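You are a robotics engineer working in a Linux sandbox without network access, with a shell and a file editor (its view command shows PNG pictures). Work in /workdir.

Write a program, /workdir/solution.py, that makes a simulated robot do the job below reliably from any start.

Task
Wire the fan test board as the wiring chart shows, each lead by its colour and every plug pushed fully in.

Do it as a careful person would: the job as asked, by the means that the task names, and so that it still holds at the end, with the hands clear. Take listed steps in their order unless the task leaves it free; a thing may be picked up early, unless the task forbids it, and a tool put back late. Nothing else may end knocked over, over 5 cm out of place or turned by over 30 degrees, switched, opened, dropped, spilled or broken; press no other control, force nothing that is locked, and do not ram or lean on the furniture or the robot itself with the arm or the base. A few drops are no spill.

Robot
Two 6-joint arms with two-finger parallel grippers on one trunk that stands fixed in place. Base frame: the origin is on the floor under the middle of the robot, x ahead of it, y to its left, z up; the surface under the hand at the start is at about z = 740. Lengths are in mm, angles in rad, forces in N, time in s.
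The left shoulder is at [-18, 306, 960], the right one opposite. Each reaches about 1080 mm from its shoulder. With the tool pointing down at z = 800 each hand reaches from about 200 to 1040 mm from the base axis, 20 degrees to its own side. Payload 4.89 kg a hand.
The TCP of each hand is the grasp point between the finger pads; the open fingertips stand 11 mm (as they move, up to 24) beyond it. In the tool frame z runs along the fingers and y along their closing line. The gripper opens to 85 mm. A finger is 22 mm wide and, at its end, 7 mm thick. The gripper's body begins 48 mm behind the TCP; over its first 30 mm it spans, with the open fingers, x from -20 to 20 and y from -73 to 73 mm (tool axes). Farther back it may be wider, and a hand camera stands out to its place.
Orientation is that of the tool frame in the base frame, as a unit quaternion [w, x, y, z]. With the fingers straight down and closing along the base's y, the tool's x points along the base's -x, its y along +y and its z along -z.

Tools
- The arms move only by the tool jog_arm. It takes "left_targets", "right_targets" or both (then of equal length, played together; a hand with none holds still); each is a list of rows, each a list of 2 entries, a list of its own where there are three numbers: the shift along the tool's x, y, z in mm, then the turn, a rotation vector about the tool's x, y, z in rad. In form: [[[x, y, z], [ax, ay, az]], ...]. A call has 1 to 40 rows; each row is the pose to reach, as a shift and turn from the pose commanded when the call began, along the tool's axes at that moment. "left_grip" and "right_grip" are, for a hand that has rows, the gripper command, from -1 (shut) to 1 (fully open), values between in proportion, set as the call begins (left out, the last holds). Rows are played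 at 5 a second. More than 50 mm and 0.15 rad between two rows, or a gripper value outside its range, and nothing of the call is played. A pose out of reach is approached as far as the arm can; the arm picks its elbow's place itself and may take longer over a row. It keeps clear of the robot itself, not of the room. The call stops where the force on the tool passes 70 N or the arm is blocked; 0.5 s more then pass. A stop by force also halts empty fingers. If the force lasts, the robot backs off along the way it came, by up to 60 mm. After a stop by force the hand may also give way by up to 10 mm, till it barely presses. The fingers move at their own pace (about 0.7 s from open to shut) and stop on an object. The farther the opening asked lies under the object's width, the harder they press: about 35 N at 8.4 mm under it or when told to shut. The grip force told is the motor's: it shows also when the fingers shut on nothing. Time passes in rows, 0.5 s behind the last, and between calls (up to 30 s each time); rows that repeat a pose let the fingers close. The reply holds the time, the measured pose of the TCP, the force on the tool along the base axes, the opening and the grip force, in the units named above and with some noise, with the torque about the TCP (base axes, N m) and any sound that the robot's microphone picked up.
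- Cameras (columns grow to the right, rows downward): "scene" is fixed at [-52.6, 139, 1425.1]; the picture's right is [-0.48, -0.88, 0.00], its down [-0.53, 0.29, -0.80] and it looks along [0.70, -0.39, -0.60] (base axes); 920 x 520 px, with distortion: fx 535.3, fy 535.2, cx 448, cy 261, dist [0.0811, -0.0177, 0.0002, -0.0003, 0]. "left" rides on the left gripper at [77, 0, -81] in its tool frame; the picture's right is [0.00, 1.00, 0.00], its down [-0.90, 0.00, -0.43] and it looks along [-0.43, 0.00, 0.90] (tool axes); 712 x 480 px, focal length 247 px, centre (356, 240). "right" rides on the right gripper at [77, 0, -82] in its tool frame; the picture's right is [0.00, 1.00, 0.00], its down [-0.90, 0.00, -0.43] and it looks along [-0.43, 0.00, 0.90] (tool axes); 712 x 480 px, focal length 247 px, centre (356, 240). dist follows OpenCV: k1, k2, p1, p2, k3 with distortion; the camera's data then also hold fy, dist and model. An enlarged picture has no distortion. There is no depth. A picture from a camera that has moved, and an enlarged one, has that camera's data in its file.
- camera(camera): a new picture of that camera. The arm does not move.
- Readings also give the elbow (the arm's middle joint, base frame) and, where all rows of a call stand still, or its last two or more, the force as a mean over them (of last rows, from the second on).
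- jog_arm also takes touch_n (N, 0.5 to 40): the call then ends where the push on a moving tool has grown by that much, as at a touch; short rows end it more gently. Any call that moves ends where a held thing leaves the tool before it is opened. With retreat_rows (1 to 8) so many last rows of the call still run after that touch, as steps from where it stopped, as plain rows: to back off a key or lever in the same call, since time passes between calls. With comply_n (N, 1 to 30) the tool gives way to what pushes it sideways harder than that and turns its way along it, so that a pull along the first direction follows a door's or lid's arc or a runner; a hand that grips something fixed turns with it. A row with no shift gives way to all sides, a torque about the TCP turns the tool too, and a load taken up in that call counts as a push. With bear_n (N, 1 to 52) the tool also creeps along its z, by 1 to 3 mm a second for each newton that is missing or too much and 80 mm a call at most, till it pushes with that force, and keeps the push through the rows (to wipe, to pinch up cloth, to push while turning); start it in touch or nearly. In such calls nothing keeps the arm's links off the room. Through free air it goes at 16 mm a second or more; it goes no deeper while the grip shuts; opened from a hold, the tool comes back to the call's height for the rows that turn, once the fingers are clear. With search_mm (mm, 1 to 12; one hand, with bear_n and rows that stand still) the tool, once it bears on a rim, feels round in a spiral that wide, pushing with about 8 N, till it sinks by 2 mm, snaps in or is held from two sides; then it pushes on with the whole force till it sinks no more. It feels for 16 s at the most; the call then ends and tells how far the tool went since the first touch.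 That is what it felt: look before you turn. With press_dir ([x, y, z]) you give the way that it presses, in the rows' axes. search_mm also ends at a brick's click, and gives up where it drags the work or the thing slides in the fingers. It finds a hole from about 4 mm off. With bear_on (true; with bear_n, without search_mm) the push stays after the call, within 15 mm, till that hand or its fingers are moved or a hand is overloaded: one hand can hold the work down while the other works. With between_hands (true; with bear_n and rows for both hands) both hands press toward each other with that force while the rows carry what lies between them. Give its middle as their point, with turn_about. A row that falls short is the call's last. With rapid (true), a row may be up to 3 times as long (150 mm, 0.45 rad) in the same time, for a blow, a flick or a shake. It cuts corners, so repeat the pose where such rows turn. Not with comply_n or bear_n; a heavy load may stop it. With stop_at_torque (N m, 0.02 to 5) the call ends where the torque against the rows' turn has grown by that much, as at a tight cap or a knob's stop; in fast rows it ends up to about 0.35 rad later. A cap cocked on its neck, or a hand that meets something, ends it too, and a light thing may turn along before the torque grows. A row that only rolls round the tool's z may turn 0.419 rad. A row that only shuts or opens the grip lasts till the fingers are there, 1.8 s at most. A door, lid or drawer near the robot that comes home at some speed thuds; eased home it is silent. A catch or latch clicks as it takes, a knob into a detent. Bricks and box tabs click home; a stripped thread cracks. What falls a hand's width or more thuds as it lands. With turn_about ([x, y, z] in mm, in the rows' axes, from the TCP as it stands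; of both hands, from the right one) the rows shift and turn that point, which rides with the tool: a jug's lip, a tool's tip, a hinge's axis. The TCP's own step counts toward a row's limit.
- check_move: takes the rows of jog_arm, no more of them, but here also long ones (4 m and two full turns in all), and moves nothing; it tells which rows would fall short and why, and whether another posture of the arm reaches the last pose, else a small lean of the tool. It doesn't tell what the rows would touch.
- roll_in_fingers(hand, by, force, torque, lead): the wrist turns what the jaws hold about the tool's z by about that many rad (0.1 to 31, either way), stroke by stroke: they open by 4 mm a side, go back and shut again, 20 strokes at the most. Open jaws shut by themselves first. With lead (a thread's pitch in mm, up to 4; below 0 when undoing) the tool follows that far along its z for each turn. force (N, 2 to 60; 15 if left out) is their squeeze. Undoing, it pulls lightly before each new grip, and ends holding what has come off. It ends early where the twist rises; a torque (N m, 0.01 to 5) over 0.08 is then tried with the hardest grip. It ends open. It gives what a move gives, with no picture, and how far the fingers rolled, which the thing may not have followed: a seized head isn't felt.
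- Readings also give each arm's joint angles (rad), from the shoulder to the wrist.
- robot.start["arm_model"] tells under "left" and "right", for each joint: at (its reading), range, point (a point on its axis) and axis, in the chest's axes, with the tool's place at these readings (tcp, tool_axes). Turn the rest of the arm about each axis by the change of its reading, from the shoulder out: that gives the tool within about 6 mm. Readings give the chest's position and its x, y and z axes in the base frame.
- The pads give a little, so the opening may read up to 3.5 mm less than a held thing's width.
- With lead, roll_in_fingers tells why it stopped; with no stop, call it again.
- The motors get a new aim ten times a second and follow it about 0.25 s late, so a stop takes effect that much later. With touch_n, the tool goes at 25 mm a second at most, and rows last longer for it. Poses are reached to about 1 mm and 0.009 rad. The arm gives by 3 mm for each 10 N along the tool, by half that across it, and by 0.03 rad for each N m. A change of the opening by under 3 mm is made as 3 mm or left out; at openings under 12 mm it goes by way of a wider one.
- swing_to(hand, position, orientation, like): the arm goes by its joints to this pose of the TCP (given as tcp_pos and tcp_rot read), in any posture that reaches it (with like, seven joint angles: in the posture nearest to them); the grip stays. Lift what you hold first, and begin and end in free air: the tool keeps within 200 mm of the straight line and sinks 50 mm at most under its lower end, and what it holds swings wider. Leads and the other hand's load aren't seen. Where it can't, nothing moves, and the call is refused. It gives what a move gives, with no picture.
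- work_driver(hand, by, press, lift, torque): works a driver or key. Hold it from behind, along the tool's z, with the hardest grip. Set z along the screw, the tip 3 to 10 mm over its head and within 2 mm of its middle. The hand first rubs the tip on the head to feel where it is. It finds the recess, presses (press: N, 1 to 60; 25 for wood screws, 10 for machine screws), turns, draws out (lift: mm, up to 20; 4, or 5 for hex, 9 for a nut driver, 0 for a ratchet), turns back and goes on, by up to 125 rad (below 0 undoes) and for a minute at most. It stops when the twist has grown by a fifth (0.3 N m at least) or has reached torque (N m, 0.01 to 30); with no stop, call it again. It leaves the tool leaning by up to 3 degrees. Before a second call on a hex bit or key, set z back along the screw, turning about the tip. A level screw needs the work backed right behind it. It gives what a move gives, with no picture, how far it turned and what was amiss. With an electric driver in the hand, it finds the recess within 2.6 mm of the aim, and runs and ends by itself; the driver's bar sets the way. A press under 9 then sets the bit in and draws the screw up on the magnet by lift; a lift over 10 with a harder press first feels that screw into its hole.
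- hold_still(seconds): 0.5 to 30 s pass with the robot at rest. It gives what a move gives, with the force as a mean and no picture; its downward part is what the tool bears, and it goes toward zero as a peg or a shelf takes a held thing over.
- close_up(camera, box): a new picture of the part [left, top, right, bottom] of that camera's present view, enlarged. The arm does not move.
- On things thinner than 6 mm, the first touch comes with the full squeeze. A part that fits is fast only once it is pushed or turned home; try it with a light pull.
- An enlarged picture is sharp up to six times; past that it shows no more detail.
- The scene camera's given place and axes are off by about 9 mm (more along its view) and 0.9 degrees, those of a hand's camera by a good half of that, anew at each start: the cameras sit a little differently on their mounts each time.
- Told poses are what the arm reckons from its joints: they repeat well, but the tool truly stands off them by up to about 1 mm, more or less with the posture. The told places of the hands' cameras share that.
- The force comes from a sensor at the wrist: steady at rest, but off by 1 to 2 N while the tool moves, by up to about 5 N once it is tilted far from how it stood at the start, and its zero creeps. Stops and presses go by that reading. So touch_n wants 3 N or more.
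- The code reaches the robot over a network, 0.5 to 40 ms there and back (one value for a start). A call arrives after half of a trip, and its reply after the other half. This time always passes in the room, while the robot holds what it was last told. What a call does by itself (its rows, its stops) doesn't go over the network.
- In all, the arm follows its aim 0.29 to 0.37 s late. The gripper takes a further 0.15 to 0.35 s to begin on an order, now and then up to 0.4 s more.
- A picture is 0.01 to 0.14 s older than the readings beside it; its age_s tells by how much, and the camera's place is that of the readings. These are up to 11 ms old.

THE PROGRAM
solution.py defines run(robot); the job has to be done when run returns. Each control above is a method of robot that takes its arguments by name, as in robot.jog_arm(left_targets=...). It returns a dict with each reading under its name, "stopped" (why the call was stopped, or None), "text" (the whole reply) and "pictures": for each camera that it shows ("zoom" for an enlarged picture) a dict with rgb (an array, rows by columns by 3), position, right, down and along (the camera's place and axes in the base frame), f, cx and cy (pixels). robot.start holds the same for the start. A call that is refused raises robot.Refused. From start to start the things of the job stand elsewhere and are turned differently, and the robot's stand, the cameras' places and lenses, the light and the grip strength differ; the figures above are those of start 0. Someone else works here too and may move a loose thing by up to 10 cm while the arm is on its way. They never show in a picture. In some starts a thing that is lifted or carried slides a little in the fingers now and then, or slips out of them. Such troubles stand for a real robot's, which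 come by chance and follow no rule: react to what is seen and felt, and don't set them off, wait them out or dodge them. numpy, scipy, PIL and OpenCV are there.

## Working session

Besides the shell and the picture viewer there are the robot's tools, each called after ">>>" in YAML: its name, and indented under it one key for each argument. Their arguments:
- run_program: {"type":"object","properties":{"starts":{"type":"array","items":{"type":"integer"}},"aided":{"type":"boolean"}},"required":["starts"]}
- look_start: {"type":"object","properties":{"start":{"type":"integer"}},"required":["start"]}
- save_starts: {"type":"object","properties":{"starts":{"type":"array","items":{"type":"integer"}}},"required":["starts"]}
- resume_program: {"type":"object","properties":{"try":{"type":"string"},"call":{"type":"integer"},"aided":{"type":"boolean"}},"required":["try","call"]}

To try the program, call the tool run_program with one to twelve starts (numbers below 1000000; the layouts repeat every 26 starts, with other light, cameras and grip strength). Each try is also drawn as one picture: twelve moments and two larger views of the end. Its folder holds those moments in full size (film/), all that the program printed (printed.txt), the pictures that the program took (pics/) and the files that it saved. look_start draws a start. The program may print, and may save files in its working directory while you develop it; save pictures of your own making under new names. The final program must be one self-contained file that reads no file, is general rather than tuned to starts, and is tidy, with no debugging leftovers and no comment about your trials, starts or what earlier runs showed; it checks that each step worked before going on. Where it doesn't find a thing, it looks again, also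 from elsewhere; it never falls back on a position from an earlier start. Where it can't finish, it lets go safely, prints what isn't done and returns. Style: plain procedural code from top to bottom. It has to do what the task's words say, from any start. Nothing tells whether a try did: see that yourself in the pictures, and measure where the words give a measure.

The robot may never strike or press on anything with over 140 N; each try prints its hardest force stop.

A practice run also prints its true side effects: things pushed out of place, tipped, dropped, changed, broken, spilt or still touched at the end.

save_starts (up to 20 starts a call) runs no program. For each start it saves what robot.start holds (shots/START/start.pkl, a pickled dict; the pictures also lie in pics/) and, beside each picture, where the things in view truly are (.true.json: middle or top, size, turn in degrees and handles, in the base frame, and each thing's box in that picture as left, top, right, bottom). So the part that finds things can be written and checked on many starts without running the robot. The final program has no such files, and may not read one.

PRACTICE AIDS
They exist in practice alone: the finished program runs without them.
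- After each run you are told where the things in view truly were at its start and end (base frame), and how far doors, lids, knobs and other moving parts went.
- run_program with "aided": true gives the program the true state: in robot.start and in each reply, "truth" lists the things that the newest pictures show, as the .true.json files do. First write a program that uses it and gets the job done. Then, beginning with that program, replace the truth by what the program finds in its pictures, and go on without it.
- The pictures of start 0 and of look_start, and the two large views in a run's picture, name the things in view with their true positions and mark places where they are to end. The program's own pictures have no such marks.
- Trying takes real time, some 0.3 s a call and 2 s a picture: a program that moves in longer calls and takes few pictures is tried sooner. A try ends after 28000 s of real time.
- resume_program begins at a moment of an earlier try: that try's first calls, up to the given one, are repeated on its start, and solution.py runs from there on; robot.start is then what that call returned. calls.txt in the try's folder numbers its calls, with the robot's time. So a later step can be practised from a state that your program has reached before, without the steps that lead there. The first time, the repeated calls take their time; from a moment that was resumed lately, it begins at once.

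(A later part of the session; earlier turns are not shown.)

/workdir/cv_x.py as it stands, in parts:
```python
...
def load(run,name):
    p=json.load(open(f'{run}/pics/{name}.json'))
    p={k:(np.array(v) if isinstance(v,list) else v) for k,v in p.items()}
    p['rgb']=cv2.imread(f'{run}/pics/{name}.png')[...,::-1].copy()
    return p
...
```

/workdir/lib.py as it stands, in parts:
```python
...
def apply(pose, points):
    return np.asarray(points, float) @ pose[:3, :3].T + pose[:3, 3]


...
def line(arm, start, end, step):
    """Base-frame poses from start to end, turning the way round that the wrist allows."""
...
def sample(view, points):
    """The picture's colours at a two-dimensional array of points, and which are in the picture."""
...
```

```bash
cd /workdir && ls && ls src runs && cat src/a_head.py src/b_arm.py
```

```text
ba_x.py
base_x.py
boards.pkl
cv_x.py
fix0.npy
lib.py
mont.py
pics
runs
shots
solution.py
src
start0
t1.py
t_board.py
v
runs:
003_start0
004_start0
005_start0
006_start0
007_start0
008_start10
008_start14
008_start16
008_start2
008_start5
008_start6

src:
a_head.py
b_arm.py
c_cam.py
"""Wire the fan test board: seven coloured leads, fourteen banana plugs.

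Lengths are in mm, angles in rad. Most of the work is done in the board's frame: its origin
lies on the bench under the socket SWITCH 1, u runs along the row of sockets, d into the
boxes and z up. A heading of 0 points at the board.
"""
from types import SimpleNamespace

import cv2
import numpy as np
from scipy.optimize import least_squares
from scipy.spatial.transform import Rotation

# The wiring chart, and each socket's place along the row.
CHART = {
    "brown": ("SUPPLY L", "SWITCH IN"),
    "blue": ("SUPPLY N", "MOTOR COM"),
    "white": ("SWITCH 1", "MOTOR LOW"),
    "yellow": ("SWITCH 2", "MOTOR MED"),
    "red": ("SWITCH 3", "MOTOR HIGH"),
    "green": ("MOTOR MAIN", "CAPACITOR B"),
    "purple": ("MOTOR AUX", "CAPACITOR A"),
}
SOCKETS = {
    "SWITCH 1": 0, "SWITCH 2": 34, "SWITCH 3": 68, "SWITCH IN": 102,
    "SUPPLY L": 158, "SUPPLY N": 192,
    "MOTOR COM": 248, "MOTOR HIGH": 282, "MOTOR MED": 316,
    "MOTOR LOW": 350, "MOTOR MAIN": 384, "MOTOR AUX": 418,
    "CAPACITOR A": 474, "CAPACITOR B": 508,
}
SOCKET_Z = 52.0
ROW = np.array([[u, 0.0, SOCKET_Z] for u in SOCKETS.values()])
BENCH_Z = 740.0
LID_Z = 82.0

# What the arms keep clear of, as boxes (u from, to, d from, to, z from, to).
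OBSTACLES = np.array([
    [-24, 530, 0, 85, 0, LID_Z],        # the four housings
    [15, 190, 12, 60, 0, 105],          # knob and button
    [295, 420, 2, 68, 0, 150],          # motor
    [468, 514, 20, 50, 0, 118],         # capacitor
    [0, 505, 125, 330, 0, 130],         # the leaning chart, in three steps
    [0, 505, 160, 330, 0, 260],
    [0, 505, 195, 330, 0, 390],
    [-3000, 3000, 325, 900, -800, 3000],  # wall
    [-900, -195, -340, 120, 0, 60],     # other people's things on the bench
], float)

# A plug, measured along its axis from the middle of its square body.
PLUG_WIDTH = 12.0
BODY_HALF = 14.0
PIN_TIP = 28.0
SLEEVE_END = -23.0
CORD_LENGTH = 385.0

# The hand: how far its nearly shut fingers reach past the TCP, and their size.
FINGER_REACH = 23.8
FINGER_HALF_WIDTH = 11.0
FINGER_THICKNESS = 7.0
FULL_OPENING = 85.0
PICTURE_SIZE = (712, 480)
HANDS = ("right", "left")


# ---------------------------------------------------------------- geometry

def wrap(angle):
    return (angle + np.pi) % (2 * np.pi) - np.pi


def turn(axis, angle):
    return Rotation.from_euler(axis, angle).as_matrix()


def frame(position, rotation):
    pose = np.eye(4)
    pose[:3, :3], pose[:3, 3] = rotation, position
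    return pose


def apply(pose, points):
    return np.asarray(points, float) @ pose[:3, :3].T + pose[:3, 3]


def shifted(pose, by):
    return frame(pose[:3, 3] + by, pose[:3, :3])


def forward(heading):
    return np.array([-np.sin(heading), np.cos(heading), 0.0])


def attitude(heading, tilt=0.0, roll=0.0):
    """Fingers down, tilted toward the heading and rolled about it; the camera trails behind."""
    down = np.array([[0.0, -1, 0], [-1, 0, 0], [0, 0, -1]])
    return turn("z", heading) @ turn("y", roll) @ turn("x", tilt) @ down


def board_frame(x, y, z, yaw):
    return frame([x, y, z], turn("z", yaw))


# ---------------------------------------------------------------- the arms' reach

def make_arm(start, name):
    model = start["arm_model"][name]
    moving = [k for k, (low, high) in enumerate(model["range"]) if high > low]
    chest = np.array(start["chest position"], float)
    tool = measured_pose(start, name)
    camera = camera_pose(start["pictures"][name])
    return SimpleNamespace(
        name=name, moving=moving,
        rest=np.array(model["at"])[moving],
        limits=np.array(model["range"])[moving],
        pivots=np.array(model["point"])[moving] + chest,
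        axes=np.array(model["axis"])[moving],
        rest_tool=frame(np.array(model["tcp"]) + chest, np.array(model["tool_axes"]).T),
        aim=tool, mount=np.linalg.inv(tool) @ camera, camera_fix=np.eye(4),
        board=None, calibrated=False, parked=False)


def measured_pose(reading, name):
    w, x, y, z = reading[name + "_tcp_rot"]
    return frame(reading[name + "_tcp_pos"], Rotation.from_quat([x, y, z, w]).as_matrix())


def arm_shape(arm, joints):
    """For rows of joint angles: the joints' pivots and axes, the TCP and the tool's axes."""
    rotation = np.tile(np.eye(3), (len(joints), 1, 1))
    offset = np.zeros((len(joints), 3))
    pivots, axes = [], []
    for pivot, axis, angle in zip(arm.pivots, arm.axes, (joints - arm.rest).T):
        pivots.append(rotation @ pivot + offset)
        axes.append(rotation @ axis)
        rotation = rotation @ Rotation.from_rotvec(angle[:, None] * axis).as_matrix()
        offset = pivots[-1] - rotation @ pivot
    tcp = rotation @ arm.rest_tool[:3, 3] + offset
    return np.stack(pivots, 1), np.stack(axes, 1), tcp, rotation @ arm.rest_tool[:3, :3]


def bearing(arm, poses):
    """The direction from the arm's foot to the TCP, and the hand's yaw, in the base frame."""
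    out = poses[..., :2, 3] - arm.pivots[0, :2]
    return np.arctan2(out[..., 1], out[..., 0]), np.arctan2(-poses[..., 1, 0], -poses[..., 0, 0])


def solve_joints(arm, poses):
    """Joint angles for base-frame poses, in the arm's own posture, and which were reached."""
    way, yaw = bearing(arm, poses)
    rest_way, rest_yaw = bearing(arm, arm.rest_tool)
    joints = np.tile(arm.rest, (len(poses), 1))
    joints[:, 0] += (way - rest_way) * arm.axes[0, 2]
    joints[:, 5] += wrap(yaw - rest_yaw - way + rest_way) * np.sign(arm.axes[5, 2])
    for _ in range(25):
        pivots, axes, tcp, rotation = arm_shape(arm, joints)
        twist = Rotation.from_matrix(poses[:, :3, :3] @ rotation.transpose(0, 2, 1)).as_rotvec()
        error = np.hstack([(poses[:, :3, 3] - tcp) / 400, twist])
        if np.abs(error).max() < 5e-4:
            break
        jacobian = np.concatenate([np.cross(axes, tcp[:, None] - pivots) / 400, axes], 2)
        normal = jacobian @ jacobian.transpose(0, 2, 1) + 1e-4 * np.eye(6)
        step = np.linalg.solve(normal, jacobian @ error[..., None])[..., 0]
        joints += step / np.maximum(1, np.abs(step).max(1, keepdims=True) / 0.4)
        joints[:, 2] = np.maximum(joints[:, 2], 0.1)
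    joints[:, 5] = wrap(joints[:, 5])
    inside = (joints > arm.limits[:, 0] + 0.08) & (joints < arm.limits[:, 1] - 0.08)
    return joints, (np.abs(error).max(1) < 2e-3) & inside.all(1)


def hand_spheres(opening=22.0):
    """Spheres (x, y, z, radius) in the tool frame that cover the hand and its camera."""
    pad = opening / 2
    fingers = [[x, side * y, z, r] for side in (-1, 1) for x, y, z, r in (
        (-7.5, pad + 3.5, 20, 3.5), (7.5, pad + 3.5, 20, 3.5), (-7.5, pad + 3.5, 5, 3.5),
        (0, pad + 7, 5, 7), (0, pad + 7, -8, 9), (-8, pad + 12, -24, 11), (8, pad + 12, -24, 11),
        (0, pad + 28, -40, 17), (0, 50, -62, 20), (0, 20, -62, 20))]
    body = [[0, 0, -105, 40], [0, 0, -150, 40], [0, 0, -195, 42], [0, 0, -242, 58],
            [55, 0, -115, 15], [86, 0, -98, 27]]
    return np.array(fingers + body, float)


def clearance(centres, radii, boxes):
    """The least gap between spheres (..., n, 3) and boxes."""
    centres = centres[..., None, :]
    outside = np.maximum(np.maximum(boxes[:, 0::2] - centres, centres - boxes[:, 1::2]), 0)
    return (np.linalg.norm(outside, axis=-1).min(-1) - radii).min(-1)


def strain(arm, poses, boxes=OBSTACLES):
    """How awkward each board-frame pose is for this arm: inf if out of reach or not clear."""
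    poses = np.array(poses)
    joints, reached = solve_joints(arm, arm.board @ poses)
    pivots = apply(np.linalg.inv(arm.board), arm_shape(arm, joints)[0])
    links = [pivots[:, k] + part * (pivots[:, k + 1] - pivots[:, k])
             for k in (2, 3, 4) for part in (0.3, 0.6, 0.85, 1)]
    spheres = hand_spheres()
    centres = spheres[:, :3] @ poses[:, :3, :3].transpose(0, 2, 1) + poses[:, None, :3, 3]
    clear = ((clearance(np.stack(links, 1), 60.0, boxes) > 10)
             & (clearance(centres, spheres[:, 3], boxes) > 1.5))
    elbow = joints[:, 2]
    wrist_out = np.linalg.norm((pivots[:, 5] - pivots[:, 0])[:, :2], axis=1)
    cost = 2 * np.maximum(0.7 - elbow, 0) + np.maximum(380 - wrist_out, 0) / 100
    return np.where(reached & clear & (elbow > 0.3) & (wrist_out > 240), cost, np.inf)


# ---------------------------------------------------------------- moving

def tool_pose(job, arm):
    """Where the hand is, in the board's frame."""
    return np.linalg.inv(arm.board) @ measured_pose(job.reading, arm.name)


def tool_force(job, arm):
    return arm.board[:3, :3].T @ job.reading[arm.name + "_contact_force"]


def opening_of(job, arm):
    return job.reading[arm.name + "_opening"]


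def line(arm, start, end, step):
    """Base-frame poses from start to end, turning the way round that the wrist allows."""
    (way0, yaw0), (way1, yaw1) = bearing(arm, start), bearing(arm, end)
    spin = wrap(yaw1 - yaw0)
    if abs(spin) > 0.5:
        spin = wrap(yaw1 - way1) - wrap(yaw0 - way0) + wrap(way1 - way0)
    lean = Rotation.from_matrix(start[:3, :3].T @ turn("z", -spin) @ end[:3, :3]).as_rotvec()
    shift = end[:3, 3] - start[:3, 3]
    count = int(max(np.linalg.norm(shift) / step, (abs(spin) + np.linalg.norm(lean)) / 0.14)) + 1
    return [frame(start[:3, 3] + part * shift,
                  turn("z", part * spin) @ start[:3, :3]
                  @ Rotation.from_rotvec(part * lean).as_matrix())
            for part in np.arange(1, count + 1) / count]


def rows_from(start, poses):
    steps = [np.linalg.inv(start) @ pose for pose in poses]
    return [[s[:3, 3].tolist(), Rotation.from_matrix(s[:3, :3]).as_rotvec().tolist()]
            for s in steps]


def path(arm, targets, step):
    poses = [arm.aim]
    for target in targets:
        poses += line(arm, poses[-1], arm.board @ target, step)
    return poses[1:]


def move(job, arm, *targets, step=45.0, opening=None, settle=0, **options):
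    """Take the hand through board-frame poses. Returns whether it went all the way."""
    poses = path(arm, targets, step) or [arm.aim]
    poses += [poses[-1]] * settle
    if opening is not None:
        options[arm.name + "_grip"] = 2 * opening / FULL_OPENING - 1
    arm.parked = False
    while poses:
        rows = rows_from(arm.aim, poses[:40])
        count = next((k for k, row in enumerate(rows) if np.linalg.norm(row[1]) > 2.8), len(rows))
        job.reading = job.robot.jog_arm(**{arm.name + "_targets": rows[:count]}, **options)
        job.snapped |= "snap" in job.reading["text"]
        here = measured_pose(job.reading, arm.name)
        if job.reading["stopped"] or "out of reach" in job.reading["text"]:
            arm.aim = here
            return False
        arm.aim, poses = poses[count - 1], poses[count:]
    off = np.linalg.inv(arm.aim) @ here
    unloaded = np.linalg.norm(tool_force(job, arm)) < 4.5
    if unloaded and (np.linalg.norm(off[:3, 3]) > 1.2 or np.abs(off[:3, :3] - np.eye(3)).max() > 0.01):
        arm.aim = here
    return True


def park(job, arm):
    """Lift the hand out of the other arm's way, to the spot by its shoulder farthest from the wall."""
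    if arm.parked:
        return
    to_board = np.linalg.inv(arm.board)
    foot = arm.pivots[0]
    spots = [to_board @ frame([foot[0] + 280, foot[1] * part, foot[2] + 440], attitude(-np.pi / 2))
             for part in (1.0, 0.85, 0.7)]
    spot = next((s for s in spots if s[1, 3] < 170), spots[-1])
    move(job, arm, shifted(to_board @ arm.aim, [0, 0, 120]), spot)
    arm.parked = True


def take_over(job, arm):
    """Make this the working arm: the other one is parked and this one's camera is measured."""
    for other in job.arms:
        if other is not arm:
            park(job, other)
    job.arm = arm
    if not arm.calibrated:
        calibrate(job, arm)
```

```bash
cd /workdir && cat src/c_cam.py && diff <(cat lib.py) solution.py; cat mont.py cv_x.py
```

```text
# ---------------------------------------------------------------- pictures

def camera_pose(picture):
    return frame(picture["position"],
                 np.column_stack([picture["right"], picture["down"], picture["along"]]))


def as_view(picture, pose):
    """A picture with its camera's pose in the frame that it will be asked about."""
    return SimpleNamespace(
        rgb=picture["rgb"], told=camera_pose(picture), pose=pose, f=picture["f"],
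        centre=np.array([picture["cx"], picture["cy"]]) - 0.5, dist=picture.get("dist"))


def project(view, points):
    local = apply(np.linalg.inv(view.pose), points)
    flat = local[..., :2] / np.maximum(local[..., 2:], 1.0)
    if view.dist is not None:
        r2 = np.minimum((flat ** 2).sum(-1, keepdims=True), 2.0)
        flat = flat * (1 + view.dist[0] * r2 + view.dist[1] * r2 ** 2)
    return view.centre + view.f * flat


def on_plane(view, pixels, axis, level):
    """Where the pixels' rays meet the plane at which this coordinate has this level."""
    flat = (np.asarray(pixels, float) - view.centre) / view.f
    rays = np.concatenate([flat, np.ones_like(flat[..., :1])], -1) @ view.pose[:3, :3].T
    eye = view.pose[:3, 3]
    return eye + rays * (level - eye[axis]) / rays[..., axis:axis + 1]


def sample(view, points):
    """The picture's colours at a two-dimensional array of points, and which are in the picture."""
    pixels = project(view, points).astype(np.float32)
    height, width = view.rgb.shape[:2]
    seen = ((pixels >= 0) & (pixels <= [width - 1, height - 1])).all(-1)
    colours = cv2.remap(view.rgb, pixels, None, cv2.INTER_LINEAR, borderMode=cv2.BORDER_REPLICATE)
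    return colours.astype(np.float32), seen


def look(job, arm, points=None):
    """A picture from this hand, enlarged to just hold the given board-frame points."""
    to_board = np.linalg.inv(arm.board)
    if points is None:
        picture = job.robot.camera(camera=arm.name)["pictures"][arm.name]
    else:
        whole = as_view(job.robot.start["pictures"][arm.name],
                        tool_pose(job, arm) @ arm.mount @ arm.camera_fix)
        size = np.array(PICTURE_SIZE)
        pixels = np.clip(project(whole, points), 0, size)
        low, high = pixels.min(0), pixels.max(0)
        extent = size * np.clip(((high - low) / size).max(), 1 / 6, 1)
        corner = np.clip((low + high - extent) / 2, 0, size - extent)
        box = [int(round(v)) for v in (*corner, *(corner + extent))]
        picture = job.robot.close_up(camera=arm.name, box=box)["pictures"]["zoom"]
    return as_view(picture, to_board @ camera_pose(picture) @ arm.camera_fix)


def peaks(score, least, apart):
    """Row, column (to a fraction of a pixel) and value of each local maximum, best first."""
    top = (score == cv2.dilate(score, np.ones((apart, apart), np.uint8))) & (score > least)
    found = []
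    for i, j in np.argwhere(top[1:-1, 1:-1]) + 1:
        fine = [(a - c) / (2 * min(a - 2 * b + c, -1e-9))
                for a, b, c in (score[i - 1:i + 2, j], score[i, j - 1:j + 2])]
        found.append((i + fine[0], j + fine[1], score[i, j]))
    return sorted(found, key=lambda peak: -peak[2])


# ---------------------------------------------------------------- finding the board

def board_marks():
    """Points on the board, and how light each looks: 1 white, 0 grey, -1 black."""
    marks = [(u, d, LID_Z, 1) for u in (-12, 8, 95, 115) for d in (10, 24)]
    marks += [(u, 10, LID_Z, 1) for u in (460, 475, 490, 505, 522)]
    marks += [(u, d, LID_Z, 0) for u in (145, 205) for d in (10, 35, 60)]
    marks += [(u, d, LID_Z, -0.7) for u in (235, 255, 275, 410, 432) for d in (6, 16)]
    marks += [(u, 35, LID_Z + 9, -1) for u in (45, 51, 57)]
    marks += [(u, 35, LID_Z + 17, -1) for u in (485, 491, 497)]
    marks += [(u, -25, 0, 0) for u in (-10, 50, 110, 240, 330, 420, 490)]
    return np.array(marks, float)


def board_guesses(pictures):
    """Likely poses of the board, best first: its pattern of lids round the red button."""
    marks = board_marks()
    expected = marks[:, 3] - marks[:, 3].mean()
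    button = np.array([175.0, 35.0, LID_Z + 4])
    yaws = np.radians(np.arange(0, 360, 1.0))
    around = np.einsum("yij,mj->ymi", turn("z", yaws), marks[:, :3] - button)
    guesses = []
    for picture in pictures:
        view = as_view(picture, camera_pose(picture))
        x, y = np.meshgrid(np.arange(0, 1400, 3.0), np.arange(-900, 900, 3.0))
        level = np.stack([x, y, np.full_like(x, BENCH_Z + button[2])], -1)
        rgb, seen = sample(view, level)
        red = seen * np.clip((rgb[..., 0] - rgb[..., 1:].max(-1)) / (rgb[..., 0] + 30) - 0.2, 0, 0.2) * 5
        red = red.astype(np.float32)
        spot = cv2.GaussianBlur(red, (0, 0), 2) - 2 * cv2.blur(red, (23, 23))
        for i, j, redness in peaks(spot, 0.2, 9)[:25]:
            centre = level[int(round(i)), int(round(j))]
            rgb, seen = sample(view, centre + around)
            light = np.log(rgb.mean(-1) + 25)
            light = np.where(seen, light - light.mean(1, keepdims=True), 0)
            match = light @ expected / np.linalg.norm(expected) / np.sqrt((light ** 2).sum(1) + 0.5)
            k = match.argmax()
            origin = centre - turn("z", yaws[k]) @ button
            guesses.append((match[k] + 0.3 * redness, board_frame(*origin, yaws[k])))
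    support = [score + 0.3 * sum(other for other, near in guesses if other > 0.7 and near is not pose
                                 and np.abs(apply(near, ROW) - apply(pose, ROW)).max() < 50)
               for score, pose in guesses]
    return [guesses[k][1] for k in np.argsort(support)[::-1] if support[k] > 0.7]


def find_rings(view, u_from, u_to, z_range, least=0.8):
    """Pixels of the sockets' brass rings in this part of the board's face."""
    scale = 3
    u, z = np.meshgrid(np.arange(u_from - 10, u_to + 10, 1 / scale),
                       np.arange(SOCKET_Z - z_range - 10, SOCKET_Z + z_range + 10, 1 / scale))
    rgb, seen = sample(view, np.stack([u, np.zeros_like(u), z], -1))
    brass = (rgb[..., :2].mean(-1) - rgb[..., 2]) / (rgb.mean(-1) + 20)
    radius = np.hypot(*np.mgrid[-10 * scale:10 * scale + 1, -10 * scale:10 * scale + 1]) / scale
    ring = cv2.GaussianBlur(((radius > 2.5) & (radius < 7)).astype(np.float32), (0, 0), 1.5)
    score = cv2.matchTemplate(brass, ring, cv2.TM_CCOEFF_NORMED)
    whole = cv2.erode(seen.astype(np.uint8), np.ones((16 * scale, 16 * scale), np.uint8))
    score *= whole[10 * scale:-10 * scale, 10 * scale:-10 * scale]
    centres = [[u_from + j / scale, 0, SOCKET_Z - z_range + i / scale]
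               for i, j, _ in peaks(score, least, 12 * scale)]
    return project(view, np.reshape(centres, (-1, 3)))


def match_row(points):
    """The shift and turn that lays the row of sockets on these points, or None if unclear."""
    flat = points[:, 0] + 1j * points[:, 1]
    fits = []
    for a in flat:
        for b in flat[flat.real > a.real + 100]:
            for first in ROW[:, 0]:
                for last in ROW[np.abs((ROW[:, 0] - first) / abs(b - a) - 1) < 0.07, 0]:
                    along = (b - a) / (last - first)
                    origin = a - first * along
                    miss = np.abs(origin + along * ROW[:, :1] - flat).min(1)
                    fits.append((np.maximum(1 - (miss / 6) ** 2, 0).sum(), origin, along))
    if not fits:
        return None
    score, origin, along = max(fits, key=lambda fit: fit[0])
    rival = max([fit[0] for fit in fits if abs(fit[1] - origin) > 20], default=0)
    if score < 6 or score < rival + 0.8:
        return None
    yaw = np.angle(along)
    origin += 254 * (along - np.exp(1j * yaw))
    return board_frame(origin.real, origin.imag, 0, yaw)


def viewpoint(target, distance, heading, tilt):
    """The pose from which the hand's camera has the target just above the fingertips."""
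    rotation = attitude(heading, tilt)
    return frame(np.array(target, float) - rotation @ [0, 0, 0] - rotation @ (
        np.array([77, 0, -81]) + distance * np.array([-0.4, 0, 0.917])), rotation)


def sight_row(job, arm):
    """Look at the row from well above the bench and move the board's frame onto it."""
    for distance, heading in ((330, 0), (330, 0.3), (330, -0.3), (400, 0)):
        poses = [viewpoint([u, 0, SOCKET_Z], distance, heading, 0.35) for u in (254, 320, 190, 390, 460)]
        costs = strain(arm, poses) + 0.1 * np.arange(len(poses))
        if np.isinf(costs.min()):
            continue
        lifted = shifted(np.linalg.inv(arm.board) @ arm.aim, [0, 0, 40])
        move(job, arm, lifted, poses[costs.argmin()], opening=22, settle=1)
        view = look(job, arm, [[-60, 0, SOCKET_Z], [570, 0, SOCKET_Z]])
        correction = match_row(on_plane(view, find_rings(view, -80, 590, 50, 0.65), 2, SOCKET_Z))
        if correction is not None:
            arm.board = arm.board @ correction
            return True
    return False


def find_board(job):
    """Set the board's frame for both arms. Returns whether the board was found."""
    pictures = list(job.robot.start["pictures"].values())
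    for _ in range(3):
        for guess in board_guesses(pictures)[:2]:
            for arm in job.arms:
                arm.board = guess
            middle = [viewpoint([u, 0, SOCKET_Z], 330, 0, 0.35) for u in (100, 254)]
            arm = min(job.arms, key=lambda a: np.minimum(strain(a, middle), 9).sum())
            for other in job.arms:
                if other is not arm:
                    park(job, other)
            if sight_row(job, arm):
                for other in job.arms:
                    other.board = arm.board
                take_over(job, arm)
                return True
        for arm in job.arms:
            arm.board = np.eye(4)
            move(job, arm, shifted(arm.aim, [0, 0, 60]))
        pictures = [job.robot.camera(camera=name)["pictures"][name] for name in ("scene", *HANDS)]
    return False


def fit_camera(arm, sightings):
    """Fit the camera's true place on its hand, and the board's, to the rings that were seen."""
    board = arm.board

    def unpack(v):
        return (frame(v[:3], Rotation.from_rotvec(v[3:6] / 100).as_matrix()),
                board @ board_frame(*v[6:9], v[9] / 100))

    def misses(v):
        fix, placed = unpack(v)
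        terms = [v[:3] / 6, v[3:6] / 0.8, [(placed[2, 3] - BENCH_Z) / 1.0]]
        for view, sockets, pixels in sightings:
            view.pose = np.linalg.inv(placed) @ view.told @ fix
            depth = apply(np.linalg.inv(view.pose), sockets)[:, 2:]
            terms.append(((project(view, sockets) - pixels) * depth / view.f / 0.6).ravel())
        return np.concatenate(terms)

    start = np.r_[arm.camera_fix[:3, 3],
                  Rotation.from_matrix(arm.camera_fix[:3, :3]).as_rotvec() * 100, np.zeros(4)]
    arm.camera_fix, arm.board = unpack(least_squares(misses, start, loss="soft_l1", f_scale=2).x)


def calibrate(job, arm):
    """See the sockets from several sides, to learn how the camera sits on this hand."""
    sightings = []
    for distance, heading, tilt in ((300, 0, 0.3), (240, 0.7, 0.35), (210, 0, 0.7),
                                    (240, -0.7, 0.35), (215, 0, 0.05)):
        places = np.arange(90, 500, 40)
        poses = [viewpoint([u, 0, SOCKET_Z], distance, heading, tilt) for u in places]
        costs = strain(arm, poses) + np.abs(places - 290) / 500
        if np.isinf(costs.min()):
            continue
        u = places[costs.argmin()]
        move(job, arm, poses[costs.argmin()], opening=22, settle=1)
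        view = look(job, arm, [[u - 150, 0, SOCKET_Z], [u + 150, 0, SOCKET_Z]])
        pixels = find_rings(view, -20, 530, 14)
        gaps = np.linalg.norm(on_plane(view, pixels, 1, 0)[:, None] - ROW, axis=-1)
        good = gaps.min(1, initial=99) < 14
        if good.sum() >= 3:
            sightings.append((view, ROW[gaps[good].argmin(1)], pixels[good]))
            fit_camera(arm, sightings)
    arm.calibrated = len(sightings) >= 3


541a542,569
> import pickle
> def top_view(arm,u,d,height):
>     poses=[];pen=[]
>     for du,dd,h,t in [(a,b,h,t) for a in (0,40,80,140,-40,-80,-140) for b in (0,-40,-80) for h in (0,) for t in (0,0.15)]:
>         R=attitude(h,t); poses.append(frame(np.array([u+du,d+dd,height])-R@[77,0,-81],R)); pen.append(np.hypot(du,dd)/100+t)
>     c=strain(arm,poses)+pen
>     return poses[c.argmin()] if np.isfinite(c.min()) else None
> def run(robot):
>     job=SimpleNamespace(robot=robot,reading=robot.start,snapped=False,arm=None,arms=[make_arm(robot.start,n) for n in HANDS])
>     ok=find_board(job)
>     out=[]
>     for k,arm in enumerate([job.arm]+[a for a in job.arms if a is not job.arm]):
>         if k and abs(job.arms[0].board[1,0])>.3: break
>         take_over(job,arm)
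>         print(ok,arm.name,arm.calibrated,np.round(arm.board[:3,3],1),round(np.degrees(np.arctan2(arm.board[1,0],arm.board[0,0])),2),np.round(arm.camera_fix[:3,3],1),np.round(Rotation.from_matrix(arm.camera_fix[:3,:3]).as_rotvec(),4),job.reading['time_s'])
>         p=top_view(arm,250 if k==0 else 450,-235,400)
>         move(job,arm,p,settle=1)
>         out.append(('over',look(job,arm,[[-190,-370,0],[260,-370,0],[-190,20,0],[260,20,0]])))
>         out.append(('over',look(job,arm,[[240,-370,0],[690,-370,0],[240,20,0],[690,20,0]])))
>         v=look(job,arm,apply(tool_pose(job,arm),[[11,-25,24],[11,25,24],[11,0,0]]))
>         out.append(('finger',v,tool_pose(job,arm),opening_of(job,arm)))
>         for u in ((-20,130,280) if k==0 else (430,580)):
>             p=top_view(arm,u,-150,270)
>             if p is None: print('no view',u); continue
>             move(job,arm,p,settle=1)
>             out.append(('top',look(job,arm,[[u-110,-230,0],[u+110,-230,0],[u-110,-30,0],[u+110,-30,0]])))
>     print(job.reading['time_s'])
>     pickle.dump(out,open('out.pkl','wb'))
import sys,cv2,numpy as np
out,cols=sys.argv[1],int(sys.argv[2])
w=int(sys.argv[3])
ims=[cv2.imread(f) for f in sys.argv[4:]]
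ims=[cv2.resize(i,(w,int(i.shape[0]*w/i.shape[1])),interpolation=cv2.INTER_AREA) for i in ims]
h=max(i.shape[0] for i in ims)
ims=[np.pad(i,((0,h-i.shape[0]),(0,0),(0,0))) for i in ims]
for i,f in zip(ims,sys.argv[4:]): cv2.putText(i,f.split('/')[-1][:-4],(4,14),0,.5,(0,255,255),1)
while len(ims)%cols: ims.append(np.zeros_like(ims[0]))
cv2.imwrite(out,np.vstack([np.hstack(ims[j:j+cols]) for j in range(0,len(ims),cols)]))
import numpy as np, cv2, pickle, json
def axes(p): return np.array([p['right'],p['down'],p['along']],float)
def project(p,P):
    c=(np.asarray(P,float)-p['position'])@axes(p).T
    x,y=c[...,0]/c[...,2],c[...,1]/c[...,2]
    if 'dist' in p and p['dist'] is not None:
        k1,k2,p1,p2,k3=p['dist']; r2=x*x+y*y; k=1+r2*(k1+r2*(k2+r2*k3))
        x,y=x*k+2*p1*x*y+p2*(r2+2*x*x),y*k+p1*(r2+2*y*y)+2*p2*x*y
    return np.stack([p['cx']+p['f']*x,p['cy']+p.get('fy',p['f'])*y],-1)
def ray(p,uv):
    uv=np.asarray(uv,float)
    d=np.stack([(uv[...,0]-p['cx'])/p['f'],(uv[...,1]-p['cy'])/p['f'],np.ones(uv.shape[:-1])],-1)@axes(p)
    return d/np.linalg.norm(d,axis=-1,keepdims=True)
def onplane(p,uv,P0,n):
    d=ray(p,uv); t=((np.array(P0)-p['position'])@n)/(d@n)
    return p['position']+d*np.asarray(t)[...,None]
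def rectify(p,O,U,V,w,h,s):
    g=np.array(O,float)+(np.arange(int(w*s))[None,:,None]/s)*np.array(U,float)+(np.arange(int(h*s))[:,None,None]/s)*np.array(V,float)
    m=project(p,g).astype(np.float32)
    return cv2.remap(p['rgb'],m[...,0],m[...,1],cv2.INTER_LINEAR)
def tri(rays):
    A=np.zeros((3,3));b=np.zeros(3)
    for o,d in rays:
        M=np.eye(3)-np.outer(d,d);A+=M;b+=M@o
    return np.linalg.solve(A,b)
def load(run,name):
    p=json.load(open(f'{run}/pics/{name}.json'))
    p={k:(np.array(v) if isinstance(v,list) else v) for k,v in p.items()}
    p['rgb']=cv2.imread(f'{run}/pics/{name}.png')[...,::-1].copy()
    return p
def save(n,im): cv2.imwrite(n,im[...,::-1])
from scipy.spatial.transform import Rotation as Rot
def fix(p,v):
    A=axes(p); q=dict(p); q['position']=p['position']+v[:3]@A
    q['right'],q['down'],q['along']=Rot.from_rotvec(v[3:6]).as_matrix().T@A
    q['cx']=p['cx']+v[6];q['cy']=p['cy']+v[7]; q['f']=p['f']*(1+v[8])
    return q
def grid(im,s,step,lab0,sgn=(1,1)):
    im=im.copy()
    for i in range(0,im.shape[1],int(step*s)):
        cv2.line(im,(i,0),(i,8),(255,0,0),1); cv2.putText(im,str(lab0[0]+sgn[0]*int(round(i/s))),(i+2,18),0,.4,(255,0,0),1)
        for j in range(0,im.shape[0],int(step*s)): im[j:j+2,i:i+2]=(255,0,0)
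    for j in range(0,im.shape[0],int(step*s)):
        cv2.putText(im,str(lab0[1]+sgn[1]*int(round(j/s))),(2,j+10),0,.4,(255,0,0),1)
    return im
```

```bash
cd /workdir && cat > t_show.py <<'E'
import pickle,sys,numpy as np,cv2
from lib import *
def rect(view,u0,u1,d0,d1,s,z=6):
    u,d=np.meshgrid(np.arange(u0,u1,1/s),np.arange(d1,d0,-1/s))
    rgb,seen=sample(view,np.stack([u,d,np.full_like(u,z)],-1))
    return (rgb*seen[...,None]).astype(np.uint8)
if __name__=='__main__':
    rows=[]
    for st in (2,5,6):
        out=pickle.load(open(f'runs/008_start{st}/out.pkl','rb'))
        print([ (o[0],np.round(o[1].pose[:3,3]),round(o[1].f)) for o in out])
        ov=[o[1] for o in out if o[0]=='over'][:2]
        rows.append(np.hstack([rect(ov[0],-190,250,-370,20,1.5),rect(ov[1],250,690,-370,20,1.5)]))
    cv2.imwrite('v/ov.png',np.vstack(rows)[...,::-1])
E
python t_show.py
```

```text
[('over', array([ 251., -243.,  404.]), 445), ('over', array([ 251., -243.,  404.]), 448), ('finger', array([ 251., -243.,  404.]), 1480), ('top', array([  60., -158.,  275.]), 566), ('top', array([ 130., -158.,  274.]), 566), ('top', array([ 280., -158.,  274.]), 566), ('over', array([ 452., -234.,  401.]), 443), ('over', array([ 452., -234.,  401.]), 443), ('finger', array([ 452., -234.,  401.]), 1480), ('top', array([ 432., -149.,  271.]), 542), ('top', array([ 582., -148.,  272.]), 545)]
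[('over', array([ 244., -232.,  403.]), 443), ('over', array([ 244., -232.,  403.]), 443), ('finger', array([ 244., -232.,  403.]), 1484), ('top', array([  14., -146.,  272.]), 544), ('top', array([ 124., -146.,  273.]), 542), ('top', array([ 274., -147.,  272.]), 542), ('over', array([ 451., -237.,  408.]), 446), ('over', array([ 451., -237.,  408.]), 448), ('finger', array([ 451., -237.,  408.]), 1484), ('top', array([ 431., -152.,  278.]), 568), ('top', array([ 581., -152.,  278.]), 568)]
[('over', array([ 245., -236.,  408.]), 445), ('over', array([ 245., -236.,  408.]), 446), ('finger', array([ 245., -236.,  408.]), 1480), ('top', array([ -26., -151.,  277.]), 560), ('top', array([ 125., -151.,  278.]), 558), ('top', array([ 275., -150.,  278.]), 558)]
```

View /workdir/v/ov.png

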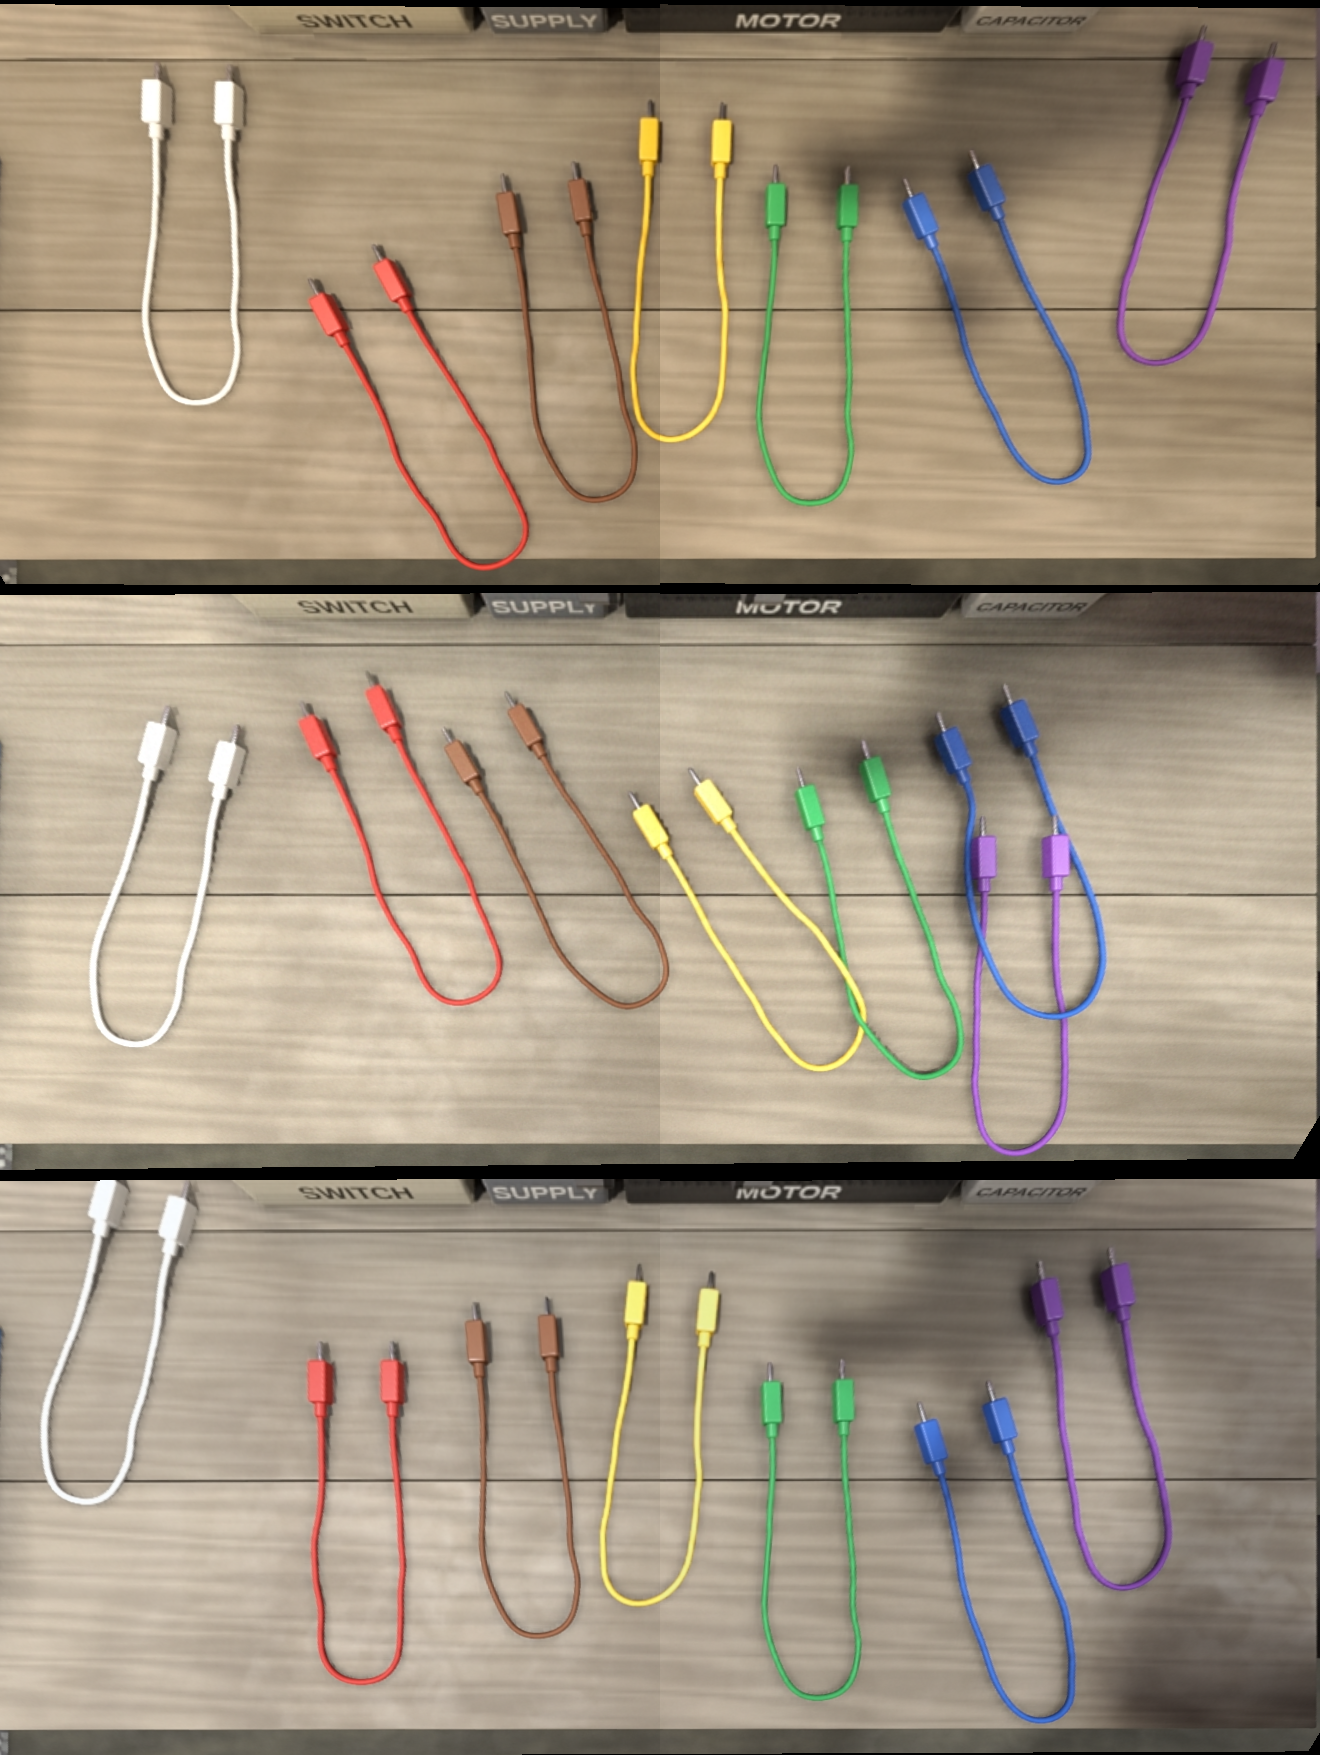

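```bash
cd /workdir && sed -i 's/for st in (2,5,6)/for st in map(int,sys.argv[1:])/; s/^        print(\[.*$//' t_show.py && python t_show.py 10 14 16 && cat > t2.py <<'E'
import pickle,sys,numpy as np,cv2
from lib import *
ims=[]
for st in (2,5,6,10,14,16):
    out=pickle.load(open(f'runs/008_start{st}/out.pkl','rb'))
    for o in out:
        if o[0]=='finger':
            v,T,op=o[1:]
            x,y=np.meshgrid(np.arange(-25,25,1/6),np.arange(30,0,-1/6))
            # plane x=11 in the tool frame: y across, z along
            P=apply(T,np.stack([np.full_like(x,11),x,y],-1))
            rgb,seen=sample(v,P); im=rgb.astype(np.uint8).copy()
            for yy in (-op/2,op/2,-op/2-7,op/2+7): cv2.line(im,(int((yy+25)*6),0),(int((yy+25)*6),180),(255,0,0),1)
            cv2.line(im,(0,int((30-23.8)*6)),(300,int((30-23.8)*6)),(255,0,0),1)
            cv2.putText(im,f'{st} {op}',(100,170),0,.5,(0,255,0),1)
            ims.append(im)
while len(ims)%4: ims.append(ims[0]*0)
cv2.imwrite('v/fing.png',np.vstack([np.hstack(ims[i:i+4]) for i in range(0,len(ims),4)])[...,::-1])
E
python t2.py
```

```text
(no output)
```

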